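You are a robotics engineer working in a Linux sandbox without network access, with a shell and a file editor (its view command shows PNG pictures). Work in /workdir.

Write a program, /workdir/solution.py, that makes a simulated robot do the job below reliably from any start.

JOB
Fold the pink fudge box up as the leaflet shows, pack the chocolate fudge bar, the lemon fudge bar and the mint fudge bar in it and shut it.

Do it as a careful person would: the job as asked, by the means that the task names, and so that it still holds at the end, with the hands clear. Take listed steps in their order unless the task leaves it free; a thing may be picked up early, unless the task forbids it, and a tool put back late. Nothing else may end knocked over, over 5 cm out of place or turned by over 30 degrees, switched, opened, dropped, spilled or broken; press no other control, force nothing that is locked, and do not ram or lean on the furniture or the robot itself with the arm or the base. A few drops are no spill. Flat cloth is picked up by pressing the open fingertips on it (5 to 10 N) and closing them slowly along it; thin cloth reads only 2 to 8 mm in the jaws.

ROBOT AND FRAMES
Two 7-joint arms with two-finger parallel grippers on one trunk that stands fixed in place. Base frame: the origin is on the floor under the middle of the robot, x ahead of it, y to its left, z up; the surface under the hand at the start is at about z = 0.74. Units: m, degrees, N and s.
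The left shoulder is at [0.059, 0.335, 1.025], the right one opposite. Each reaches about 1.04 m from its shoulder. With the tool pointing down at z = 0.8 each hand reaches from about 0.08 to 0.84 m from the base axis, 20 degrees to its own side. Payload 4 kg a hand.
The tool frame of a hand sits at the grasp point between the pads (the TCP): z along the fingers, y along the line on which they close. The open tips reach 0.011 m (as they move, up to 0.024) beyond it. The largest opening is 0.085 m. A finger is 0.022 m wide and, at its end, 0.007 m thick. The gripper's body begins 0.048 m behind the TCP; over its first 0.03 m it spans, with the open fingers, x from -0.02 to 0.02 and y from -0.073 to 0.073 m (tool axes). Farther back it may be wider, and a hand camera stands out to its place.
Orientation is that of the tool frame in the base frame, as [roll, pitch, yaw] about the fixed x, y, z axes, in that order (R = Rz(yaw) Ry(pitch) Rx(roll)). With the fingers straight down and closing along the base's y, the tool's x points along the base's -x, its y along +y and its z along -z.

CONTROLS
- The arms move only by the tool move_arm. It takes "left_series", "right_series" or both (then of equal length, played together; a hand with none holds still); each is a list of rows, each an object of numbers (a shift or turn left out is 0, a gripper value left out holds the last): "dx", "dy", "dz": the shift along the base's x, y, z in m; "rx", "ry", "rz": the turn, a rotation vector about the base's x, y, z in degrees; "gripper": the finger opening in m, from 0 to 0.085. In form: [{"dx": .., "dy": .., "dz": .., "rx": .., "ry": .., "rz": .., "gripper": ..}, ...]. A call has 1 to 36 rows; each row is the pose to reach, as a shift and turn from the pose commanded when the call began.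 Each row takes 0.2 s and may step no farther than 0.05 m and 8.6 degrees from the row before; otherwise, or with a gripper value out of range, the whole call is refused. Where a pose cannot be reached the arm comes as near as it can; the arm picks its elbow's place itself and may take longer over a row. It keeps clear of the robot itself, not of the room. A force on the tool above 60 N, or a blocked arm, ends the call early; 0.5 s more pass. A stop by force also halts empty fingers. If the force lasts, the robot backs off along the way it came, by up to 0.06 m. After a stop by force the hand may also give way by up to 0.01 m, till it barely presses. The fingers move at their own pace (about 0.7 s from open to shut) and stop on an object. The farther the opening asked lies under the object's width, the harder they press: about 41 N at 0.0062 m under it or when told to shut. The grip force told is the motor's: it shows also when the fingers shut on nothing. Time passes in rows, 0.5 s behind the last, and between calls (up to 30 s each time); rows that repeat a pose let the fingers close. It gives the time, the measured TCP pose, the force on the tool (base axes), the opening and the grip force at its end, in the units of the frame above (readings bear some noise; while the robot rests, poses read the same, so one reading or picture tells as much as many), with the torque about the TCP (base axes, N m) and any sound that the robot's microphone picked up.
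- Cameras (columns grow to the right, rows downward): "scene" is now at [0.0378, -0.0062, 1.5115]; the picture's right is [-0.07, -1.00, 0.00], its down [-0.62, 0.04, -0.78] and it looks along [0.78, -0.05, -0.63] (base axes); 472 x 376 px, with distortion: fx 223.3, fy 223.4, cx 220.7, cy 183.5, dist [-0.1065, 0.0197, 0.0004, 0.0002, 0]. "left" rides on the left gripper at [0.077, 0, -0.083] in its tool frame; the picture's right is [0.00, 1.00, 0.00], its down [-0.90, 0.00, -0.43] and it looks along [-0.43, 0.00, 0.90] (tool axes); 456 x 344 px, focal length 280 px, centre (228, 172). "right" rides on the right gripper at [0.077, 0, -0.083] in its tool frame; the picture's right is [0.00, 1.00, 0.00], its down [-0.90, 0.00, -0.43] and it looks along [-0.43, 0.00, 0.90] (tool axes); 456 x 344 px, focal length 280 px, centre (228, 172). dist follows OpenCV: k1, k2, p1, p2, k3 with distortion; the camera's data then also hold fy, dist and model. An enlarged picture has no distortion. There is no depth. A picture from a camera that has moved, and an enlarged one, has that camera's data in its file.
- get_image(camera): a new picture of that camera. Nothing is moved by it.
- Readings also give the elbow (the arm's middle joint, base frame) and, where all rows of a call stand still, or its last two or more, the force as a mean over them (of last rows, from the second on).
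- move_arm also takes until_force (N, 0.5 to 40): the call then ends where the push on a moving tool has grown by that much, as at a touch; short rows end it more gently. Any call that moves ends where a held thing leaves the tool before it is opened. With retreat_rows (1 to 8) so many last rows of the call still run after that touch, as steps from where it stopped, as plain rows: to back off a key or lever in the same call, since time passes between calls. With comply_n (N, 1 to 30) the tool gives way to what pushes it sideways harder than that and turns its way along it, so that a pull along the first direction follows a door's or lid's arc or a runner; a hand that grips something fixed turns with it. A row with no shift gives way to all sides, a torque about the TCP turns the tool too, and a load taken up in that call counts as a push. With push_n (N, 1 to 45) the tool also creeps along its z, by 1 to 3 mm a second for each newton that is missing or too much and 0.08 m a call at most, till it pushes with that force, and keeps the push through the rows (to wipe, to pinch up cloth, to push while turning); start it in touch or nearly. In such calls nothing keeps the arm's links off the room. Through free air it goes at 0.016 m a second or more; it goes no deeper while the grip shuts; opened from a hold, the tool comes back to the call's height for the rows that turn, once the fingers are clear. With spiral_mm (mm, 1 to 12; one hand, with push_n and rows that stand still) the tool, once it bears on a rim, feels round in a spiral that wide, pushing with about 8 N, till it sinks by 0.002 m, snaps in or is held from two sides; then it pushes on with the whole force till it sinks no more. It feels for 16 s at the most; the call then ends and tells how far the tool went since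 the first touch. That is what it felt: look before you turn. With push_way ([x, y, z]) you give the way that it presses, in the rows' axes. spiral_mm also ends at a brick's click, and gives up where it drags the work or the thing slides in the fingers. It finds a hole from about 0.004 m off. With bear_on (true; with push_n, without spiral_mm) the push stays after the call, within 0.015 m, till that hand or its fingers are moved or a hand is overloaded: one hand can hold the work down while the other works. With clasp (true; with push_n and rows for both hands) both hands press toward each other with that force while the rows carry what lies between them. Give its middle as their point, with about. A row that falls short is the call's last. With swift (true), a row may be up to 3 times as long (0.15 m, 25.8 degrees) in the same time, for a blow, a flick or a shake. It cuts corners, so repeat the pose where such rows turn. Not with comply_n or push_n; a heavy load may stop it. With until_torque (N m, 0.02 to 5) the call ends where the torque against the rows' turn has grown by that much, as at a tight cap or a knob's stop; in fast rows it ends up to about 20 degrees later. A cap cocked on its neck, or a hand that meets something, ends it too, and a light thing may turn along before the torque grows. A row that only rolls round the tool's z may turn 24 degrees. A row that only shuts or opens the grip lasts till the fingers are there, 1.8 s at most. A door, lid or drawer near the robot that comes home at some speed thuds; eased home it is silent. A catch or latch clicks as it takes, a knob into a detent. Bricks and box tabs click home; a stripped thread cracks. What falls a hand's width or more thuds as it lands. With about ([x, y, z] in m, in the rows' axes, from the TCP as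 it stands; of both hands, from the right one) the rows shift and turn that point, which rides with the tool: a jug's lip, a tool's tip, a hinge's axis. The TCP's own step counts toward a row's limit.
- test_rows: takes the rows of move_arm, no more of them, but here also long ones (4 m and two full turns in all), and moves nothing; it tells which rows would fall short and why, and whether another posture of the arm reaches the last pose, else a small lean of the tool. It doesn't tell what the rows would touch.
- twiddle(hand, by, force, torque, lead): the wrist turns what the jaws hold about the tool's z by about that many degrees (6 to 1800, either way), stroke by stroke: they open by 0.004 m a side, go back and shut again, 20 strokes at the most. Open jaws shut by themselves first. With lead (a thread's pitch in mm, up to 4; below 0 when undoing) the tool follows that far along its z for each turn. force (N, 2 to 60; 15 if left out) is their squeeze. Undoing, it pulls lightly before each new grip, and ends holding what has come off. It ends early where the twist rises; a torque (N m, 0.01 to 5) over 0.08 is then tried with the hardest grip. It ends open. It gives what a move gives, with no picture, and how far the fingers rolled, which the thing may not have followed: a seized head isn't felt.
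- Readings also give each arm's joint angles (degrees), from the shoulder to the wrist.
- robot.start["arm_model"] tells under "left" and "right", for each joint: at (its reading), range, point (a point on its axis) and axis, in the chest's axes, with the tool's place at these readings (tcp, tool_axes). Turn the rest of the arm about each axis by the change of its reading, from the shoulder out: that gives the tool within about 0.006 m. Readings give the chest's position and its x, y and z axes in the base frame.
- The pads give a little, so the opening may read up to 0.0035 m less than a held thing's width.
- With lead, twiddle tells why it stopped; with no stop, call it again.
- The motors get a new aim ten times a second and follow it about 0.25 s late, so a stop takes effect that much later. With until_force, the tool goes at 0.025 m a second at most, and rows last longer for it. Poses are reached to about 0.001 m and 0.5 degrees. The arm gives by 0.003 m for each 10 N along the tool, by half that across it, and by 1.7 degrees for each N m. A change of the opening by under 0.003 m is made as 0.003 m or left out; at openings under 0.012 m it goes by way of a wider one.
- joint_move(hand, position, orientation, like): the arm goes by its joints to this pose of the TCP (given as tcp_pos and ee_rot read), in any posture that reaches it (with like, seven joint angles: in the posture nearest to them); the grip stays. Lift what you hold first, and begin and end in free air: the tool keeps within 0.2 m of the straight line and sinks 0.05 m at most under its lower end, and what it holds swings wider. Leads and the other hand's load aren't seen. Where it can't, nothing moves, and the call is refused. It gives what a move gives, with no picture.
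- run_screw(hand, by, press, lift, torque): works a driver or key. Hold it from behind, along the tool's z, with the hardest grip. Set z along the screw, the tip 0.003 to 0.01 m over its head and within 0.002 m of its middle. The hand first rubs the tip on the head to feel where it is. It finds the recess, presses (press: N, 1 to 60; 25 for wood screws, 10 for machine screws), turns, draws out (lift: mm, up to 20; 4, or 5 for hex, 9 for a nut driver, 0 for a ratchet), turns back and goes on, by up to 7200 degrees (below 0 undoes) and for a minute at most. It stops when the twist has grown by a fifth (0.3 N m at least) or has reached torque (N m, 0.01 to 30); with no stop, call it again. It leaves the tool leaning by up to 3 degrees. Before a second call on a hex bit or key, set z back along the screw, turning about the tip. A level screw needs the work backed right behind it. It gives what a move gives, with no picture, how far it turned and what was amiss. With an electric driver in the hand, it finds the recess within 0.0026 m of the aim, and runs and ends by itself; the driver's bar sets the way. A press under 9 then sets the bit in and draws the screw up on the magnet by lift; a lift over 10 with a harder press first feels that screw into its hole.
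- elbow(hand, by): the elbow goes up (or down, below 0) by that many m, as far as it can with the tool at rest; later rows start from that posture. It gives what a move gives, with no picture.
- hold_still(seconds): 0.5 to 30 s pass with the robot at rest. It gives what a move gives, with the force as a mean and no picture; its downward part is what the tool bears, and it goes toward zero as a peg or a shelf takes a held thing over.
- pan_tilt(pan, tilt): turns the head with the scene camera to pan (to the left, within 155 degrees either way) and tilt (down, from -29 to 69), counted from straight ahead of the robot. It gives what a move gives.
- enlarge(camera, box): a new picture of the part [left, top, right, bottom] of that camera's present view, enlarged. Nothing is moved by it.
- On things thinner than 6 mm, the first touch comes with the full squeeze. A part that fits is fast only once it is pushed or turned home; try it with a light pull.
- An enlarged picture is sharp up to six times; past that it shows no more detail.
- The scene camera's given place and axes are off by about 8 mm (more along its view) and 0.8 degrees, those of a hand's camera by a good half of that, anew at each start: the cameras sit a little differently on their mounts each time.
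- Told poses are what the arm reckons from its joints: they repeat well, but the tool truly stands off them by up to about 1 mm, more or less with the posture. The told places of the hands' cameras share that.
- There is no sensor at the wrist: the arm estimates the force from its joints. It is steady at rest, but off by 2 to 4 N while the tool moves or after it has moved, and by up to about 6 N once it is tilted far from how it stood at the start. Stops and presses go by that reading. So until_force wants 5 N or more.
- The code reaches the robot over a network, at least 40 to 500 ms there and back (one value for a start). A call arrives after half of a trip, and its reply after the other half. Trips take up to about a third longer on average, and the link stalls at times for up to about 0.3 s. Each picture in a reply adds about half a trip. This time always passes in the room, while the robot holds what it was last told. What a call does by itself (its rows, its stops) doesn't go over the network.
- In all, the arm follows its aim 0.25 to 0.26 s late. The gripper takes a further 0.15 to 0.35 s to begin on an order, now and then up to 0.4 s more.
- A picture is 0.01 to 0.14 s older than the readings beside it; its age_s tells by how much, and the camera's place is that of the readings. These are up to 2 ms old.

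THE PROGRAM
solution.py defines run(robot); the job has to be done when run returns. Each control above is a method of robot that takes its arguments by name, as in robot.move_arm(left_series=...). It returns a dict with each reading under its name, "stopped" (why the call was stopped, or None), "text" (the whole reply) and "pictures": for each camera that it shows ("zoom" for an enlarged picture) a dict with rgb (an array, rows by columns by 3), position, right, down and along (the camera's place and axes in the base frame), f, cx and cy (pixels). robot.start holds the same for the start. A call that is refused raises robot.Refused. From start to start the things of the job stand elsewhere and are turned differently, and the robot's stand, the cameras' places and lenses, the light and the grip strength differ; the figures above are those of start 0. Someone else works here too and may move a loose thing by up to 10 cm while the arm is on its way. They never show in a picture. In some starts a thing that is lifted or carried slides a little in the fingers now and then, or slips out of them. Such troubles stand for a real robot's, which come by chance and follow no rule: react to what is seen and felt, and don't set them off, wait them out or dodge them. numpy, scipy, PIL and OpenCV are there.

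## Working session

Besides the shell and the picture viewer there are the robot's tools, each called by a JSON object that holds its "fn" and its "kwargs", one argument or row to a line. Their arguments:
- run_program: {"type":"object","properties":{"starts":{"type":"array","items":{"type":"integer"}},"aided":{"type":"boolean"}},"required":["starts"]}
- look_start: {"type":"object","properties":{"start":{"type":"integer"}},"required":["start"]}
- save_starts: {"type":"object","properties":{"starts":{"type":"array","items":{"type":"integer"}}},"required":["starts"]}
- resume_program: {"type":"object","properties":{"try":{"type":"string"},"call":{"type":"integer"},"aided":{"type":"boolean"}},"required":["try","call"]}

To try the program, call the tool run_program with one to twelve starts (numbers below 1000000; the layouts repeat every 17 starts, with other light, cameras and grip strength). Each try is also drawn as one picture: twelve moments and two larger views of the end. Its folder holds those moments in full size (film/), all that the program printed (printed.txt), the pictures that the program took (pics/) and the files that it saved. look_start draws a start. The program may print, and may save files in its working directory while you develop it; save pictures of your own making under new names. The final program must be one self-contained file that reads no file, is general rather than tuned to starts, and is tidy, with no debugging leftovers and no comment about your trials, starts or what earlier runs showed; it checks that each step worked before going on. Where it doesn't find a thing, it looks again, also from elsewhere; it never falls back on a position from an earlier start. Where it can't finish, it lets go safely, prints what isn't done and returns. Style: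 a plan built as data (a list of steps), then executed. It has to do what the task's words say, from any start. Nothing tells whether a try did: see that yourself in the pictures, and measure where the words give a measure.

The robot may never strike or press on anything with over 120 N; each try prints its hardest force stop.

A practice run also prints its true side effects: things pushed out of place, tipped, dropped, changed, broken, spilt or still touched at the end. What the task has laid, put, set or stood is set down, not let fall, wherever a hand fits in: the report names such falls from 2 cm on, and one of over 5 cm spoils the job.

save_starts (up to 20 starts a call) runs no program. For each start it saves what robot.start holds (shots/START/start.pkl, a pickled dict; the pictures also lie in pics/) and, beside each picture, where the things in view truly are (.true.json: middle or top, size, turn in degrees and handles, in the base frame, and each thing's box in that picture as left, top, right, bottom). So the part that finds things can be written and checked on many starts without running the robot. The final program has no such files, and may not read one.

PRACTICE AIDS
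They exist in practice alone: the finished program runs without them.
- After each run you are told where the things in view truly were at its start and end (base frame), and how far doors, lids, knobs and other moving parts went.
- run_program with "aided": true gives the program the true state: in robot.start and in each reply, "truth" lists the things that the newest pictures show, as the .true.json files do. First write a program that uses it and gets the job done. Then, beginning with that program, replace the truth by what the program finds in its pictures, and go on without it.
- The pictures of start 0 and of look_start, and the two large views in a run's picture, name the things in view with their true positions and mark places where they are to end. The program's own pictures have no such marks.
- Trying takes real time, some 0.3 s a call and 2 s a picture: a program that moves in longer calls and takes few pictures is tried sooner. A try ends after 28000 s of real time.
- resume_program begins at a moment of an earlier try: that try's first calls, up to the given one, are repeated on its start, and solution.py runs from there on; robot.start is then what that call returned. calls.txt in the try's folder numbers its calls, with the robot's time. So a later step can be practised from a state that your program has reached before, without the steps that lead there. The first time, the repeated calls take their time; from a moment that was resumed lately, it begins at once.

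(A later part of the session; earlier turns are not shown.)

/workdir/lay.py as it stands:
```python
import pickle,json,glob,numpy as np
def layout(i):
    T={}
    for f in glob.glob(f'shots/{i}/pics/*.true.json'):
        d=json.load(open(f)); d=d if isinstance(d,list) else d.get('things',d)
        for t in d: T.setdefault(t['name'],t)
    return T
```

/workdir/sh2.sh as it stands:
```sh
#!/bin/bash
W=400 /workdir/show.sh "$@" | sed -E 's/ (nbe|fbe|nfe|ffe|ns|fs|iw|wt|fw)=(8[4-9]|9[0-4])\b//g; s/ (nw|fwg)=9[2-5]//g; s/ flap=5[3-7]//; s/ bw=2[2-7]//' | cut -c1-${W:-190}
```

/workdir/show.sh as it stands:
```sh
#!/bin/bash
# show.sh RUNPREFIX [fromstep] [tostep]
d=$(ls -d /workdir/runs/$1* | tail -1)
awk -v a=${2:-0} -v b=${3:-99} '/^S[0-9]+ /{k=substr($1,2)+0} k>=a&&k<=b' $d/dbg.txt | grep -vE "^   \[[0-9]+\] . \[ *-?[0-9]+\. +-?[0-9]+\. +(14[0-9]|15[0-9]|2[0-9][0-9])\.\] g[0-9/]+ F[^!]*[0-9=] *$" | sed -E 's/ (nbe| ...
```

```bash
cd /workdir && sed -n 331,610p src/f_job.py
```

```text
        self.hands.move(hand, [pose(0, 0.03)] * 3 + [pose(0, 0)] * 2, step=0.02)
        if not 0.001 < self.hands.pose(hand).grip < 0.008:
            raise Trouble("the fingers did not get the card")
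        self.hands.move(hand, [pose(top, 0) for top in span(0, 90, 5)])
        self.hands.wait(4)
        self.hands.move(hand, [pose(top, 0) for top in span(90, 50, 5)] + [pose(50, 0.03)] * 2 + [pose(50, 0.03, 0.075)])
        self.box = self.box.but(BENT)

    def jaws(self, height, inner, shift=(0, 0, 0)):
        """The outer fingertip on the upright front wall at this height, the inner one at this place from its crease."""
        outer = vec(0, -CARD / 2, height)
        slope = np.degrees(np.arctan2(*(inner - outer)[:0:-1]))
        return self.pose(vec(0, FRONT_Y, CARD / 2) + (outer + inner) / 2 + shift, -slope, -X, np.linalg.norm(inner - outer))

    def roll_over(self, hand):
        """With one finger outside the front wall, roll the inner wall down with the other; then close the fingers
        while they rise, so that the tabs ride over the floor."""
        def rolling(angle, shift=(0, 0, 0)):
            along = np.interp(angle, (70, 135, 145, 155), (0.031, 0.037, 0.041, 0.044))
            inner = 0.0511 * Z + 0.0067 * ray(90 - min(angle, 90)) + along * ray(90 - angle) + CARD / 2 * ray(180 - angle)
            return self.jaws(min(inner[2], 0.034), inner, shift)

        self.hands.come_down_to(hand, rolling(65, (0, -0.105, 0.005)))
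        self.hands.move(hand, [rolling(65, (0, -0.045, 0.005))], step=0.008)
        self.hands.move(hand, [rolling(65, (0, -0.02, 0.005))] + [rolling(angle) for angle in span(65, 155, 2.5)], step=0.004)
        for height, grip in zip(span(0.015, 0.03, 0.00301), (0.024, 0.02, 0.016, 0.012, 0.008, 0)):
            pose = self.jaws(height, vec(0, max(grip, 0.0095) - CARD / 2, height))
            self.hands.move(hand, [gripping(pose, self.hands.aim[hand].grip)] + [gripping(pose, grip)] * 2)

    def roll_inner_wall(self):
        """Roll the inner wall over the ears, draw its tabs into their slots with a light pinch, and press its top level."""
        self.hold(BACK, 0.02, 35)
        hand, hands = self.hand(FRONT), self.hands

        def astride(height, grip):
            return gripping(self.jaws(height, vec(0, 0.0095 - CARD / 2, height)), grip)

        if self.box["wall top"] == 0:
            self.bend_wall_top(hand)
        else:
            self.look_which(BENT, SPRUNG, ROLLED)
        hands.heard = ""
        if self.box["front wall"] < 80:
            self.roll_over(hand)
        else:
            hands.come_down_to(hand, astride(HOVER, 0.04))
            hands.move(hand, [astride(0.03, 0.04)] * 2 + [astride(0.03, 0)] * 2, step=0.02)
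        self.box = self.box.but(ROLLED)
        if not 0.007 < hands.pose(hand).grip < 0.013:
            raise Trouble("the fingers did not get the doubled wall")
        hands.move(hand, [astride(0.03, 0.006)] * 2)
        for height in (0.012, 0.006, 0, -0.006):
            hands.move(hand, [astride(height, 0.006)], step=0.002)
            if "click" in hands.heard or hands.tip(hand)[2] < TABLE + 0.014:
                break
        hands.move(hand, [astride(0.016, 0.006)] + [astride(0.016, 0.04)] * 2 + [astride(0.1, 0.04)])
        top = [self.pose((0, -0.083, height), 0) for height in (0.1, 0.06, 0.038)]
        hands.move(hand, [top[0], top[0], top[1]])
        hands.move(hand, [top[2]], step=0.002)
        hands.wait(4)
        hands.move(hand, [top[1], top[0]], step=0.012)
        hands.park(hand)
        if "click" not in hands.heard:
            raise Trouble("the tabs did not click into their slots")
        self.box = self.box.but({"near side": 90, "far side": 90})
        self.expect("front wall", 90, 80)

    def fold_wing(self, name):
        self.hold(FRONT, 0.21, 35)
        self.sweep(self.hand(BACK), name, 0.25, FLAP, 157, 5)
        self.expect(name, 93, 82)

    def fold_flap(self):
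        """Fold the flap only part of the way, so that it will press against the front wall and keep the lid shut."""
        self.hold(FRONT, 0.21, 35)
        self.sweep(self.hand(BACK), "flap", 0, FLAP, 105, 1, Y)
        self.expect("flap", 56, 40)

    def look_closely(self, flavour, bar):
        """The bar as a close-up of the place where it lay shows it, or None."""
        return Overhead(self.close_up(bar.at + block(-0.09, 0.09, 0.18)), 0.002).find_bar(flavour, self.edge)

    def view_from_above(self, hand):
        self.hands.travel(hand, Pose(vec(self.edge + 0.18, 0.2 * SIDE[hand], 1.0), turn(Y, -30) @ DOWN, 0))
        view = self.view(hand)
        self.hands.park(hand)
        return view

    def find_bar(self, flavour):
        """Look for a bar with the scene camera and, if it is not seen from there, from each hand."""
        views = [self.table_view, lambda: self.view("scene")] + [partial(self.view_from_above, hand) for hand in SIDE]
        for view in views:
            bar = Overhead(view(), 0.0025).find_bar(flavour, self.edge)
            if bar:
                seen = self.look_closely(flavour, bar)
                return seen if lie_alike(seen, bar, 0.02) else bar
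        raise Trouble(f"the {flavour} fudge bar is not seen")

    def on_bar(self, at, yaw, across, along, grip, back=0.0):
        """The pose that holds a bar lying at this place, the tool leaning across and along the bar."""
        axes = turn(Z, yaw) @ turn(X, across) @ turn(Y, -along) @ DOWN
        return Pose(at + BAR[2] / 2 * Z + axes[:, 2] * (0.003 - back - fingertips(BAR[1])), axes, grip)

    def in_box(self, y, height, across, along, grip):
        """The pose that holds a bar lying across the box, its bottom this high above the floor."""
        yaw = np.degrees(np.arctan2(-self.box.axes[1, 0], -self.box.axes[0, 0]))
        return self.on_bar(self.box.world((0, y, CARD + height)), yaw, across * self.box.mirror, along, grip)

    def choose_grasp(self, bar, y):
        """The most upright grasp (hand, yaw, across, along), clear of the card, that reaches the bar and its place."""
        def reaches(hand, yaw, across, along):
            poses = [shifted(self.on_bar(bar.at, yaw, across, along, 0), 0.035 * Z), self.in_box(y, 0.07, 0, along, 0)]
            return abs(yaw) < 125 and all(self.hands.stretch(hand, pose) < REACH for pose in poses)

        def cost(grasp):
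            _, yaw, across, along = grasp
            poses = [self.on_bar(bar.at, yaw, across, along, 0.058, back) for back in (0, 0.045, 0.09)]
            gap = min(np.linalg.norm(card - centre, axis=1).min() - radius
                      for pose in poses for centre, radius in finger_spheres(pose) + body_spheres(pose))
            return 3 * abs(across) + along + 5000 * max(0.008 - gap, 0)

        card = self.box.edges()
        grasps = [(hand, wrap(bar.yaw + way), across, along) for hand in SIDE for way in (0, 180)
                  for across in range(-30, 31, 3) for along in range(0, 41, 5)]
        grasps = [grasp for grasp in grasps if reaches(*grasp)]
        if not grasps:
            raise Trouble("the bar is out of reach")
        return min(grasps, key=cost)

    def take_bar(self, flavour, y):
        """Bring a hand over the bar, follow it if it is moved meanwhile, and close the fingers on it."""
        bar = self.find_bar(flavour)
        for _ in range(3):
            hand, *lie = self.choose_grasp(bar, y)
            self.hands.park("left" if hand == "right" else "right")
            hover = self.on_bar(bar.at, *lie, 0.058, 0.09)
            self.hands.come_down_to(hand, hover)
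            seen = self.look_closely(flavour, bar)
            if not lie_alike(seen, bar, 0.007):
                self.hands.park(hand)
                seen = self.find_bar(flavour)
            if lie_alike(seen, bar, 0.007):
                break
            bar = seen
        else:
            raise Trouble(f"the {flavour} fudge bar does not lie still")
        self.hands.come_down_to(hand, hover)
        self.hands.move(hand, [self.on_bar(bar.at, *lie, 0.058, 0.04)] * 2)
        if self.hands.move(hand, [self.on_bar(bar.at, *lie, 0.058)], until_force=7):
            raise Trouble("the fingers met something on their way down")
        for grip in (0.029, 0.021):
            self.hands.move(hand, [self.on_bar(bar.at, *lie, grip)] * 3)
            if self.hands.holds(hand):
                return bar, hand, lie
        raise Trouble("the fingers did not get the bar")

    def put_down(self, hand, pose):
        """Lower the hand to the pose, or till its load touches; tells how far above the pose that was."""
        self.hands.move(hand, [shifted(pose, -0.002 * Z)], until_force=7)
        return self.hands.pose(hand).at[2] - pose.at[2]

    def release(self, hand):
        """Open the fingers just enough, and draw them out along themselves."""
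        pose = gripping(self.hands.aim[hand], self.hands.pose(hand).grip + 0.006)
        self.hands.move(hand, [pose] * 3 + [shifted(pose, -0.03 * pose.axes[:, 2])], step=0.01)
        self.hands.park(hand)

    def pack(self, flavour, lowered, y, across):
        """Lower a bar into the box where there is room for the fingers, and slide it up to its place."""
        self.clear_away()
        self.look()
        bar, hand, lie = self.take_bar(flavour, lowered)
        nearer = min(bar.at[0] - self.box["x"] - 0.19, 0.09)
        if abs(lie[1]) > 8 and nearer > 0.02:
            held = self.hands.aim[hand]
            self.hands.move(hand, [shifted(held, 0.01 * Z), shifted(held, 0.01 * Z - nearer * X)], step=0.02)
            self.put_down(hand, shifted(held, -nearer * X))
            self.hands.move(hand, [gripping(self.hands.aim[hand], 0.05)] * 2)
            self.release(hand)
            bar, hand, lie = self.take_bar(flavour, lowered)
        held = self.hands.aim[hand]

        def pose(y, height):
            return self.in_box(y, height, across, lie[2], held.grip)

        card, way = self.box.edges(), np.linspace(bar.at, self.box.world(lowered * Y), 20)
        passed = np.linalg.norm((card[:, None] - way)[..., :2], axis=-1).min(1) < 0.095
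        high = card[passed, 2].max() - TABLE + 0.018
        lifted = self.hands.in_reach(hand, shifted(held, high * Z))
        self.hands.move(hand, [shifted(held, 0.035 * Z), lifted], step=0.02)
        self.hands.travel(hand, self.hands.in_reach(hand, pose(lowered, high)))
        if not self.hands.holds(hand):
            raise Trouble(f"the {flavour} fudge bar slipped out of the fingers")
        self.look()
        self.hands.move(hand, [pose(lowered, 0.07)] * 2)
        early = self.put_down(hand, pose(lowered, 0))
        if early > 0.012:
            self.hands.move(hand, [self.hands.in_reach(hand, pose(lowered, high))])
            self.hands.travel(hand, lifted)
            self.put_down(hand, held)
            self.release(hand)
            raise Trouble(f"the {flavour} fudge bar met something on its way into the box")
        self.hands.move(hand, [pose(lowered, early + 0.002), pose(y, early + 0.002), pose(y, early + 0.001)], step=0.005)
        self.release(hand)
        self.look()
        self.check_packed(flavour)

    def check_packed(self, flavour):
        bar = self.find_bar(flavour)
        x, y, _ = self.box.local(bar.at)
        if abs(x + 0.01) > 0.035 or abs(y) > 0.065 or abs(wrap(bar.yaw - self.box["yaw"], 180)) > 20:
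            raise Trouble(f"the {flavour} fudge bar does not lie well in the box")

    def raise_lid(self):
        """If the lid lies too flat for a finger to fit under it, lift it by a wing."""
        self.look("back wall")
        if self.box["back wall"] < 11:
            self.swing(BACK, vec(WING_X + 0.002, 0.235, 0.02), 35, -Y, BACK_Y, (65, 25), 6)
            self.expect("back wall", 14, 8)

    def on_lid(self, wall, lid, along, off=0.0):
        """The closed fingers on the lid's outside, this far from its crease."""
        slant = wall + lid
        place = vec(0, BACK_Y, CARD / 2) + 0.051 * ray(wall) + along * ray(slant) + (CARD / 2 + off) * ray(slant - 90)
        inward = ray(145)
        return self.pose(place - HALF_FINGER * np.clip(inward @ ray(slant + 90) / 0.15, -1, 1) * inward, 35, inward)

    def on_flap(self, lid, flap, lean, off=0.0, push=0.0):
        """The fingers on the flap's outside, while the back wall stands upright."""
        slant = 90 + lid + flap
        place = vec(0, BACK_Y + push, 0.0525) + 0.163 * ray(90 + lid) + 0.022 * ray(slant) + (CARD / 2 + off) * ray(slant - 90)
        return self.pose(place - HALF_FINGER * ray(-lean), lean, -ray(-lean), 0.02)

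    def behind(self, end, off, height):
        """Open fingers against the outside of the wall at this end."""
        return self.pose((0, end * (0.0883 + HALF_FINGER * cos(25) + off), height), 25 * end, end * Y, 0.07)

    def shut(self):
        """Bring the lid over, tuck its flap behind the front wall and press it down."""
        self.clear_away()
        hands, front, back = self.hands, self.hand(FRONT), self.hand(BACK)
        wall, lid, flap = (self.box[name] for name in ("back wall", "lid", "flap"))

        def under(out, up):
            return shifted(self.on_lid(wall, lid, 0.145), self.box.axes @ vec(0, out, up - 0.015))

        self.hover(lambda: {front: self.behind(FRONT, 0.02, HOVER), back: under(0.05, HOVER)})
        hands.move(front, [self.behind(FRONT, 0.02, 0.018), self.behind(FRONT, 0, 0.018)])
        hands.move(back, [under(0.05, 0)])
        hands.move(back, [under(0, 0)], step=0.01)
        hands.move(back, [self.on_lid(angle, lid, np.interp(angle, (wall, 90), (0.145, 0.125))) for angle in span(wall, 90, 4.5)] +
                   [self.on_lid(90, angle, 0.125) for angle in span(lid, 60, 3.5)])

        hands.move(front, [self.behind(FRONT, 0.04, 0.028), self.on_flap(59, flap, -25, 0.04)])
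        hands.move(front, [self.on_flap(59, flap, -25, 0.005)] + [self.on_flap(61, flap + 5, -25)] * 2, step=0.01)
        hands.move(back, [self.on_lid(90, 60, 0.125, 0.03)])
        hands.travel(back, self.behind(BACK, 0.04, 0.12))
        hands.move(back, [self.behind(BACK, 0.03, 0.025)] + [self.behind(BACK, 0, 0.025)] * 2, step=0.02)
        hands.move(front, [self.on_flap(62, angle, np.interp(angle, (60, 110), (-25, -12)), push=np.interp(angle, (60, 110), (0, 0.006)))
                           for angle in span(flap + 5, 108, 5)] +
                   [self.on_flap(angle, 108, -12, push=0.006) for angle in span(62, 79, 2.5)])
        hands.move(front, [self.on_flap(79, 108, -12, 0.012)], step=0.005)

        top = [self.pose((0, -0.055, height), -12, -Y, 0.02) for height in (0.095, 0.054)]
        hands.move(front, [shifted(hands.aim[front], 0.04 * Z), top[0]])
        hands.move(front, [top[1]] * 2, step=0.006)
        hands.wait(10)
        hands.move(front, [top[0]], step=0.015)
        hands.move(back, [self.behind(BACK, 0.03, 0.03)])
        self.clear_away()
        hands.wait(5)
        self.box = self.box.but({"back wall": 88, "flap": 87})
        self.expect("lid", 92, 86)
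```

```bash
cd /workdir && ls runs | tail -14; for d in runs/060*; do echo $d; cat $d/joints.txt; done; cat t10.py; cat vt.py
```

```text
056_start0
057_start0
057_start12
057_start7
058_start0
059_start18
059_start21
059_start22
059_start23
059_start25
059_start26
059_start27
059_start28
060_start26
runs/060_start26
1 l [103 -20 120  98  18  72  13] [0.4, 0.52, 1.02]
2 r [-5 13 30 98 -7 71 37] [0.4, -0.52, 1.02]
6 l [175 -58  93  73  59  96   2] [0.52, 0.05, 0.98]
7 l [ 98 -50  77  99  49  94 -22] [0.4, 0.52, 1.02]
from vt import *
from multiprocessing import Pool
def variant(v,p):
    rgb=v.rgb
    if p==0: return
    g=cv2.GaussianBlur(rgb,(0,0),0.7); lum=g.mean(-1)
    pink=(g@np.float32([1,-1.7,.7]))*((np.median(lum)+15)/(lum+15))**p
    ground,card=np.percentile(pink,[25,96]); v.pink=((pink-ground)/max(card-ground,35)).astype(np.float32)
def job(run):
    L=load(run); out=[]
    for i,l in enumerate(L[:-1]):
        if l['pic']['f']<560 or not l['edge'] or l['pic']['f']>1000 or l['box'][0]['tipped'] or i%2: continue
        if l['fresh']['pink fudge box']!=l['n']: continue
        t=tbox(l); m=Box(*L[i+1]['box']).but({k:t[k] for k in PLACE})
        if m['tipped'] or abs(m['front wall']-t['front wall'])>15 or abs(m['back wall']-t['back wall'])>15: continue
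        row=[m['back wall']>5]
        for p in (0,.5,.8):
            v=lview(l); variant(v,p)
            b=v.fit(m.but({'x':m['x']+.003,'y':m['y']-.003,'yaw':m['yaw']+1}),PLACE+(('back wall',) if m['back wall']>5 else ()))
            w=v.fit(m.but({'x':m['x']+.02,'y':m['y']-.025,'yaw':m['yaw']+5}),windows=(3,))
            row+=[v.support(b)[1].mean(),b.distance(t)*1000,v.support(w)[1].mean()]
        out.append(row)
    return run,np.array(out)
if __name__=='__main__':
    runs=[d.split('/')[-1] for d in sorted(glob.glob('runs/05[79]_*'))]
    for run,a in Pool(4).map(job,runs):
        if not len(a): continue
        print(run,len(a),' | '.join(f'sup {a[:,1+3*k].mean():.2f}/{a[:,1+3*k].min():.2f} err {a[:,2+3*k].mean():.1f}/{a[:,2+3*k].max():.1f} wrong {a[:,3+3*k].max():.2f}' for k in range(3)))
import pickle,sys,time,glob
exec(''.join(open(f).read() for f in sorted(glob.glob('/workdir/src/[a-g]_*.py'))))
np.set_printoptions(precision=2,suppress=True,linewidth=200,legacy="1.25")
def overlay(v,box,sc=2):
    im=cv2.resize(v.picture['rgb'][:,:,::-1]*(0.6+0.4*v.clear[...,None]),None,fx=sc,fy=sc,interpolation=cv2.INTER_CUBIC).clip(0,255).astype(np.uint8)
    ch,px,n=v.borders(box); su=v.support(box)[1]
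    for p,s in zip(px,su): cv2.circle(im,tuple(int(round(k*16)) for k in ((p+.5)*sc-.5)),20,(255,0,0) if s>.5 else (0,255,255),-1,shift=4)
    return im
def own(reading,h):
    R=Rotation.from_euler('xyz',reading[h+'_ee_rot'],degrees=True).as_matrix(); p=vec(*reading[h+'_tcp_pos'])
    return [(p+R@vec(0,y,z),r) for y,z,r in((0,.015,.018),(0,0,.02),(0,-.02,.024),(.04,-.035,.025),(-.04,-.035,.025))]
def mirror_of(yaw): return 1 if cos(yaw)<0 else -1
def survey(log):
    v=View(log[0]['pic'],np.zeros(6))
    b=v.search(Box(dict(x=.55,y=0,yaw=0),1),np.arange(0,360,5)); b=Box(b.values,mirror_of(b['yaw'])); b=v.fit(b)
    V={h:[View(l['pic'],np.zeros(6),own(l['reading'],h)) for l in log if l['cam']==h] for h in SIDE}
    return b,V
def load(run):
    d=sorted(glob.glob(f'/workdir/runs/{run}*'))[-1]
    return pickle.load(open(d+'/log.pkl','rb'))
def tbox(l,base=None):
    m=l['box'][1]; near='right' if m==1 else 'left'; v=dict(l['box'][0]); t=l['T']['pink fudge box']
    for n,q in l['T'].items():
        if 'now' in q and n.startswith('pink fudge box '): v[n[15:].replace('lid wing','wing').replace('lid flap','flap').replace(near,'near').replace('left','far').replace('right','far')]=q['now']
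    v.update(x=t['centre'][0],y=t['centre'][1],yaw=v['yaw']+wrap(t['yaw']-v['yaw'])); return Box(v,m)
def lview(l): return View(l['pic'],l['error'],l['spheres'])
def grid(ims,nc,w=472):
    ims=[cv2.resize(i,(w,int(w*.78)),interpolation=cv2.INTER_AREA) for i in ims]
    while len(ims)%nc: ims.append(ims[0]*0)
    cv2.imwrite('/workdir/v/m.png',np.vstack([np.hstack(ims[k:k+nc]) for k in range(0,len(ims),nc)]))
```

```bash
cd /workdir && ./sh2.sh 059_start27 8 8 | head -30; echo; ./sh2.sh 059_start22 8 8; echo; ./sh2.sh 059_start18 17 17
```

```text
S8 [124] t=280 fold the front wall up
 [125] r [2 -23 15] g0/19 F[-2 0 -0] err [0.8 -3.1] -0.1 ns=83 fs=82 
 [126] r [2 -22 65] g0/19 F[-0 -0 0] err [0.8 -3.1] -0.1 ns=83 fs=82 
 [130] r [82 -25 92] g40/0 F[-1 -2 -1] err [0.8 -3.1] -0.1 ns=83 fs=82 
 L[131] sup 293 0.81 err [-0.1 -1.3] -0.0 ns=83 fs=82
 [132] r [81 -24 64] g40/0 F[0 -1 -0] err [-0.1 -1.3] -0.0 ns=83 fs=82 
 [133] r [82 -25 22] g40/0 F[-1 0 1] err [-0.1 -1.3] -0.0 ns=83 fs=82 
 [134] r [82 -25 21] g3/18 F[-1 0 0] err [0.8 -2.3] -0.0 fs=82 
 [135] r [82 -89 68] g3/18 F[-1 3 1] err [-1.2 -60.3] -0.0 bw=-3 iw=6 fw=12 fs=82 wt=6 
 [136] r [82 -88 68] g3/18 F[-2 3 2] err [-1.2 -60.3] -0.0 bw=-3 iw=6 fw=12 fs=82 wt=6 
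 [137] r [82 -25 113] g40/0 F[-1 -0 0] err [0.9 -1.3] -0.0 fs=82 
 L[140] sup 337 0.83 front wall -1/0 err [1.7 -1.2] 0.0 fs=82
!! Could not fold the front wall up: the front wall stands at -1 degrees only.
 [142] r [82 -25 92] g40/0 F[-1 -1 0] err [1.7 -1.2] 0.0 fs=82 
 L[143] sup 296 0.83 err [1.6 -1.4] 0.0 fs=82
 [144] r [82 -25 62] g40/0 F[-1 -1 -0] err [1.6 -1.4] 0.0 fs=82 
 [145] r [82 -25 22] g40/0 F[0 0 0] err [1.6 -1.4] 0.0 fs=82 
 [146] r [82 -25 20] g3/18 F[0 0 0] err [0.6 -2.3] 0.0 fs=82 
 [147] r [82 -88 69] g3/19 F[-0 3 1] err [-0.5 -60.3] 0.0 bw=-3 iw=6 fw=12 fs=82 wt=6 
 [148] r [82 -89 69] g3/18 F[-0 3 0] err [-0.5 -60.3] 0.0 bw=-3 iw=6 fw=12 fs=82 wt=6 
 [149] r [82 -25 112] g40/0 F[-0 -1 -1] err [0.6 -2.3] 0.0 fs=82 
 L[152] sup 337 0.83 front wall -1/0 err [1.5 -2 ] 0.2 fs=82
!! Could not fold the front wall up: the front wall stands at -1 degrees only.
!! GAVE UP at 8 fold the front wall up
!! t=353 err [1.5 -2 ] 0.2 fs=82

S8 [115] t=261 fold the front wall up
 [116] l [1 -21 21] g0/29 F[-1 -1 -1] err [-0.7 -1.3] -0.3 ns=82 fs=82 
 [117] l [2 -21 71] g0/30 F[-1 -1 -1] err [-0.7 -1.3] -0.3 ns=82 fs=82 
 [121] l [83 -24 91] g40/0 F[0 -1 2] err [-0.7 -1.3] -0.3 ns=82 fs=82 
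 L[122] sup 283 0.80 err [-1 -0.9] -0.4 ns=82 fs=82
 [123] l [83 -25 62] g40/0 F[1 -1 0] err [-1 -0.9] -0.4 ns=82 fs=82 
 [124] l [83 -25 22] g40/0 F[-1 -1 1] err [-1 -0.9] -0.4 ns=82 fs=82 
 [125] l [82 -25 20] g3/32 F[-1 -1 1] err [0 -1] -0.4 fs=82 
 [126] l [81 -89 69] g3/32 F[-3 -1 2] err [-0.4 -62 ] -1.4 bw=-2 fs=81 fw=73 wt=2 
 [127] l [82 -88 68] g3/32 F[-3 -1 2] err [-0.4 -62 ] -2.4 bw=-2 fs=81 fw=74 
 [128] l [83 -25 111] g40/0 F[0 -1 0] err [0 -1] -0.4 fs=81 fw=39 
 L[131] sup 364 0.87 front wall 40/39 err [-0.1 -0.6] -0.5 fs=81 fw=39

S17 [281] t=629 pack the mint fudge bar
 L[282] sup 398 0.88 err [0.8 1 ] -0.3 ch[0 -53 16]/-1/0 le[-4 -2 16]/0/0
 B[283] mint (array([742.4, -174.5]), 1.0) err [2 1] 1
 B[284] mint (array([739 , -173.8]), 1.0) err [-1 2] 1
 G ('right', 96.69883013682647, 0, 0)
 [286] r [-239 261 103] g58/0 F[-0 0 -1] err [0.8 1 ] -0.3 ch[0 -53 16]/-1/0 le[-4 -2 16]/0/0 
 B[287] mint (array([738.9, -174.6]), 1.0) err [-1 1] -1
 [288] r [-239 262 104] g58/0 F[0 0 -0] err [0.8 1 ] -0.3 ch[0 -53 16]/-1/0 le[-4 -2 16]/0/0 
 [289] r [-239 262 54] g58/0 F[-0 -0 -0] err [0.8 1 ] -0.3 ch[0 -53 16]/-1/0 le[-4 -2 16]/0/0 
 [290] r [-239 262 14] g58/0 F[-0 -1 0] err [0.8 1 ] -0.3 ch[0 -53 16]/-1/0 le[-4 -2 16]/0/0 
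 [291] r [-239 262 10] g29/0 F[-0 -1 0] err [0.8 1 ] -0.3 ch[0 -53 16]/-1/0 le[-4 -2 16]/0/0 
 [292] r [-239 262 9] g21/0 F[-0 -1 0] err [0.8 1 ] -0.3 ch[0 -53 16]/-1/0 le[-4 -2 16]/0/0 
!! Could not pack the mint fudge bar: the fingers did not get the bar.
 L[295] sup 398 0.89 err [0.8 1 ] -0.3 ch[0 -53 16]/-1/0 le[-4 -2 16]/0/0
 B[296] mint (array([740.6, -85.9]), 1.0) err [2 1] 1
 B[297] mint (array([738.9, -85.2]), 1.0) err [-0 2] -1
 G ('right', 95.16151029209004, -3, 0)
 [299] r [-235 174 103] g58/0 F[-0 -1 0] err [0.8 1 ] -0.3 ch[0 -53 16]/-1/0 le[-4 -2 16]/0/0 
 B[300] mint (array([737.8, -85.6]), 1.0) err [-1 1] -1
 [301] r [-235 174 104] g58/0 F[-0 -0 0] err [0.8 1 ] -0.3 ch[0 -53 16]/-1/0 le[-4 -2 16]/0/0 
 [302] r [-238 174 53] g58/0 F[-0 1 0] err [0.8 1 ] -0.3 ch[0 -53 16]/-1/0 le[-4 -2 16]/0/0 
 [303] r [-240 174 13] g58/0 F[-0 -0 1] err [0.8 1 ] -0.3 ch[0 -53 16]/-1/0 le[-4 -2 16]/0/0 
 [304] r [-240 174 10] g32/12 F[-0 -0 0] err [0.8 1 ] -0.3 ch[0 -53 16]/-1/0 le[-4 -2 16]/0/0 
 [305] r [-229 178 128] g32/12 F[-1 -1 -1] err [0.8 1 ] -0.3 ch[0 -53 16]/-1/0 le[-4 -2 16]/0/0 
 [306] r [-0 51 132] g32/13 F[0 -0 -2] err [0.8 1 ] -0.3 ch[0 -53 16]/-1/0 le[-4 -2 16]/0/0 mi[1 50 135]/0/3 
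 L[307] sup 372 0.87 err [1.1 0.9] -0.2 ch[0 -53 16]/-1/0 le[-4 -2 16]/0/0 mi[1 50 135]/0/3
 [308] r [0 50 83] g32/13 F[0 0 -1] err [1.1 0.9] -0.2 ch[0 -53 16]/-1/0 le[-4 -2 16]/0/0 mi[1 49 85]/0/3 
 [309] r [0 50 14] g32/13 F[1 -0 4] err [1.1 0.9] -0.2 ch[0 -53 16]/-1/0 le[-4 -2 16]/0/0 mi[1 49 17]/0/3 
 [310] r [0 46 14] g32/12 F[-0 1 -2] err [1.1 0.9] -0.2 ch[0 -53 16]/-1/0 le[-4 -3 16]/0/0 mi[1 45 17]/0/3 
 [311] r [1 43 45] g39/0 F[-0 1 -1] err [1.1 0.9] -0.2 ch[0 -53 16]/-1/0 le[-4 -6 16]/-1/0 mi[1 45 16]/0/0 
 L[314] sup 398 0.89 err [0.8 0.9] -0.3 ch[0 -53 16]/-1/0 le[-4 -6 16]/-1/0 mi[1 45 16]/0/0
 B[315] mint (array([511.5, 41.5]), 1.0) err [16 0] 0
 B[316] mint (array([509.7, 41.4]), 1.0) err [14 0] 0
```

```bash
cd /workdir && for d in runs/05[2-9]*; do echo -n "$d "; grep -oE " g3/[0-9]+" $d/dbg.txt 2>/dev/null | head -1; echo; done | grep g3; cat t4.py | head -40; cp -r src src_059
```

```text
runs/053_start0  g3/35
runs/053_start7  g3/31
runs/054_start0  g3/36
runs/057_start0  g3/36
runs/057_start12  g3/32
runs/057_start7  g3/31
runs/058_start0  g3/35
runs/059_start18  g3/30
runs/059_start21  g3/30
runs/059_start22  g3/32
runs/059_start23  g3/27
runs/059_start25  g3/20
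runs/059_start27  g3/18
runs/059_start28  g3/22
from vt import *
from lay import layout
def shot(i):
    st=pickle.load(open(f'shots/{i}/start.pkl','rb')); T=layout(i); t=T['pink fudge box']
    b=Box(dict(x=t['centre'][0],y=t['centre'][1],yaw=t['yaw']),mirror_of(t['yaw']))
    v=View(st['pictures']['scene'],np.zeros(6)); _,E=calibrate(b,[v],(0.008,0.8),False)
    return st,T,b,v
if __name__=='__main__':
  ims=[]
  for i in range(17):
    st,T,b,v=shot(i); P=Plan(0.01); g=sample(v.rgb,v.project(P.points[25:55,35:95])).reshape(-1,3); g=g[sample(v.pink,v.project(P.points[25:55,35:95])).ravel()<.3]
    tab=np.median(g,0); o=f'{i} {tab.round()}'
    for n in('chocolate','lemon','mint'):
        t=T[n+' fudge bar']; c=vec(*t['centre'])+.013*Z; d=turn(Z,t['yaw'])@X
        q=sample(v.rgb,v.project(np.array([c+.04*d,c-.04*d]))).mean(0)/tab
        o+=f' {n[:2]} {np.log([q[0]/q[1],q[2]/q[1],q[1]])}'
    q=sample(v.rgb,v.project(b.world(vec(0,0,0))[None]))[0]/tab; o+=f' pink {np.log([q[0]/q[1],q[2]/q[1],q[1]])}'
    print(o)
```

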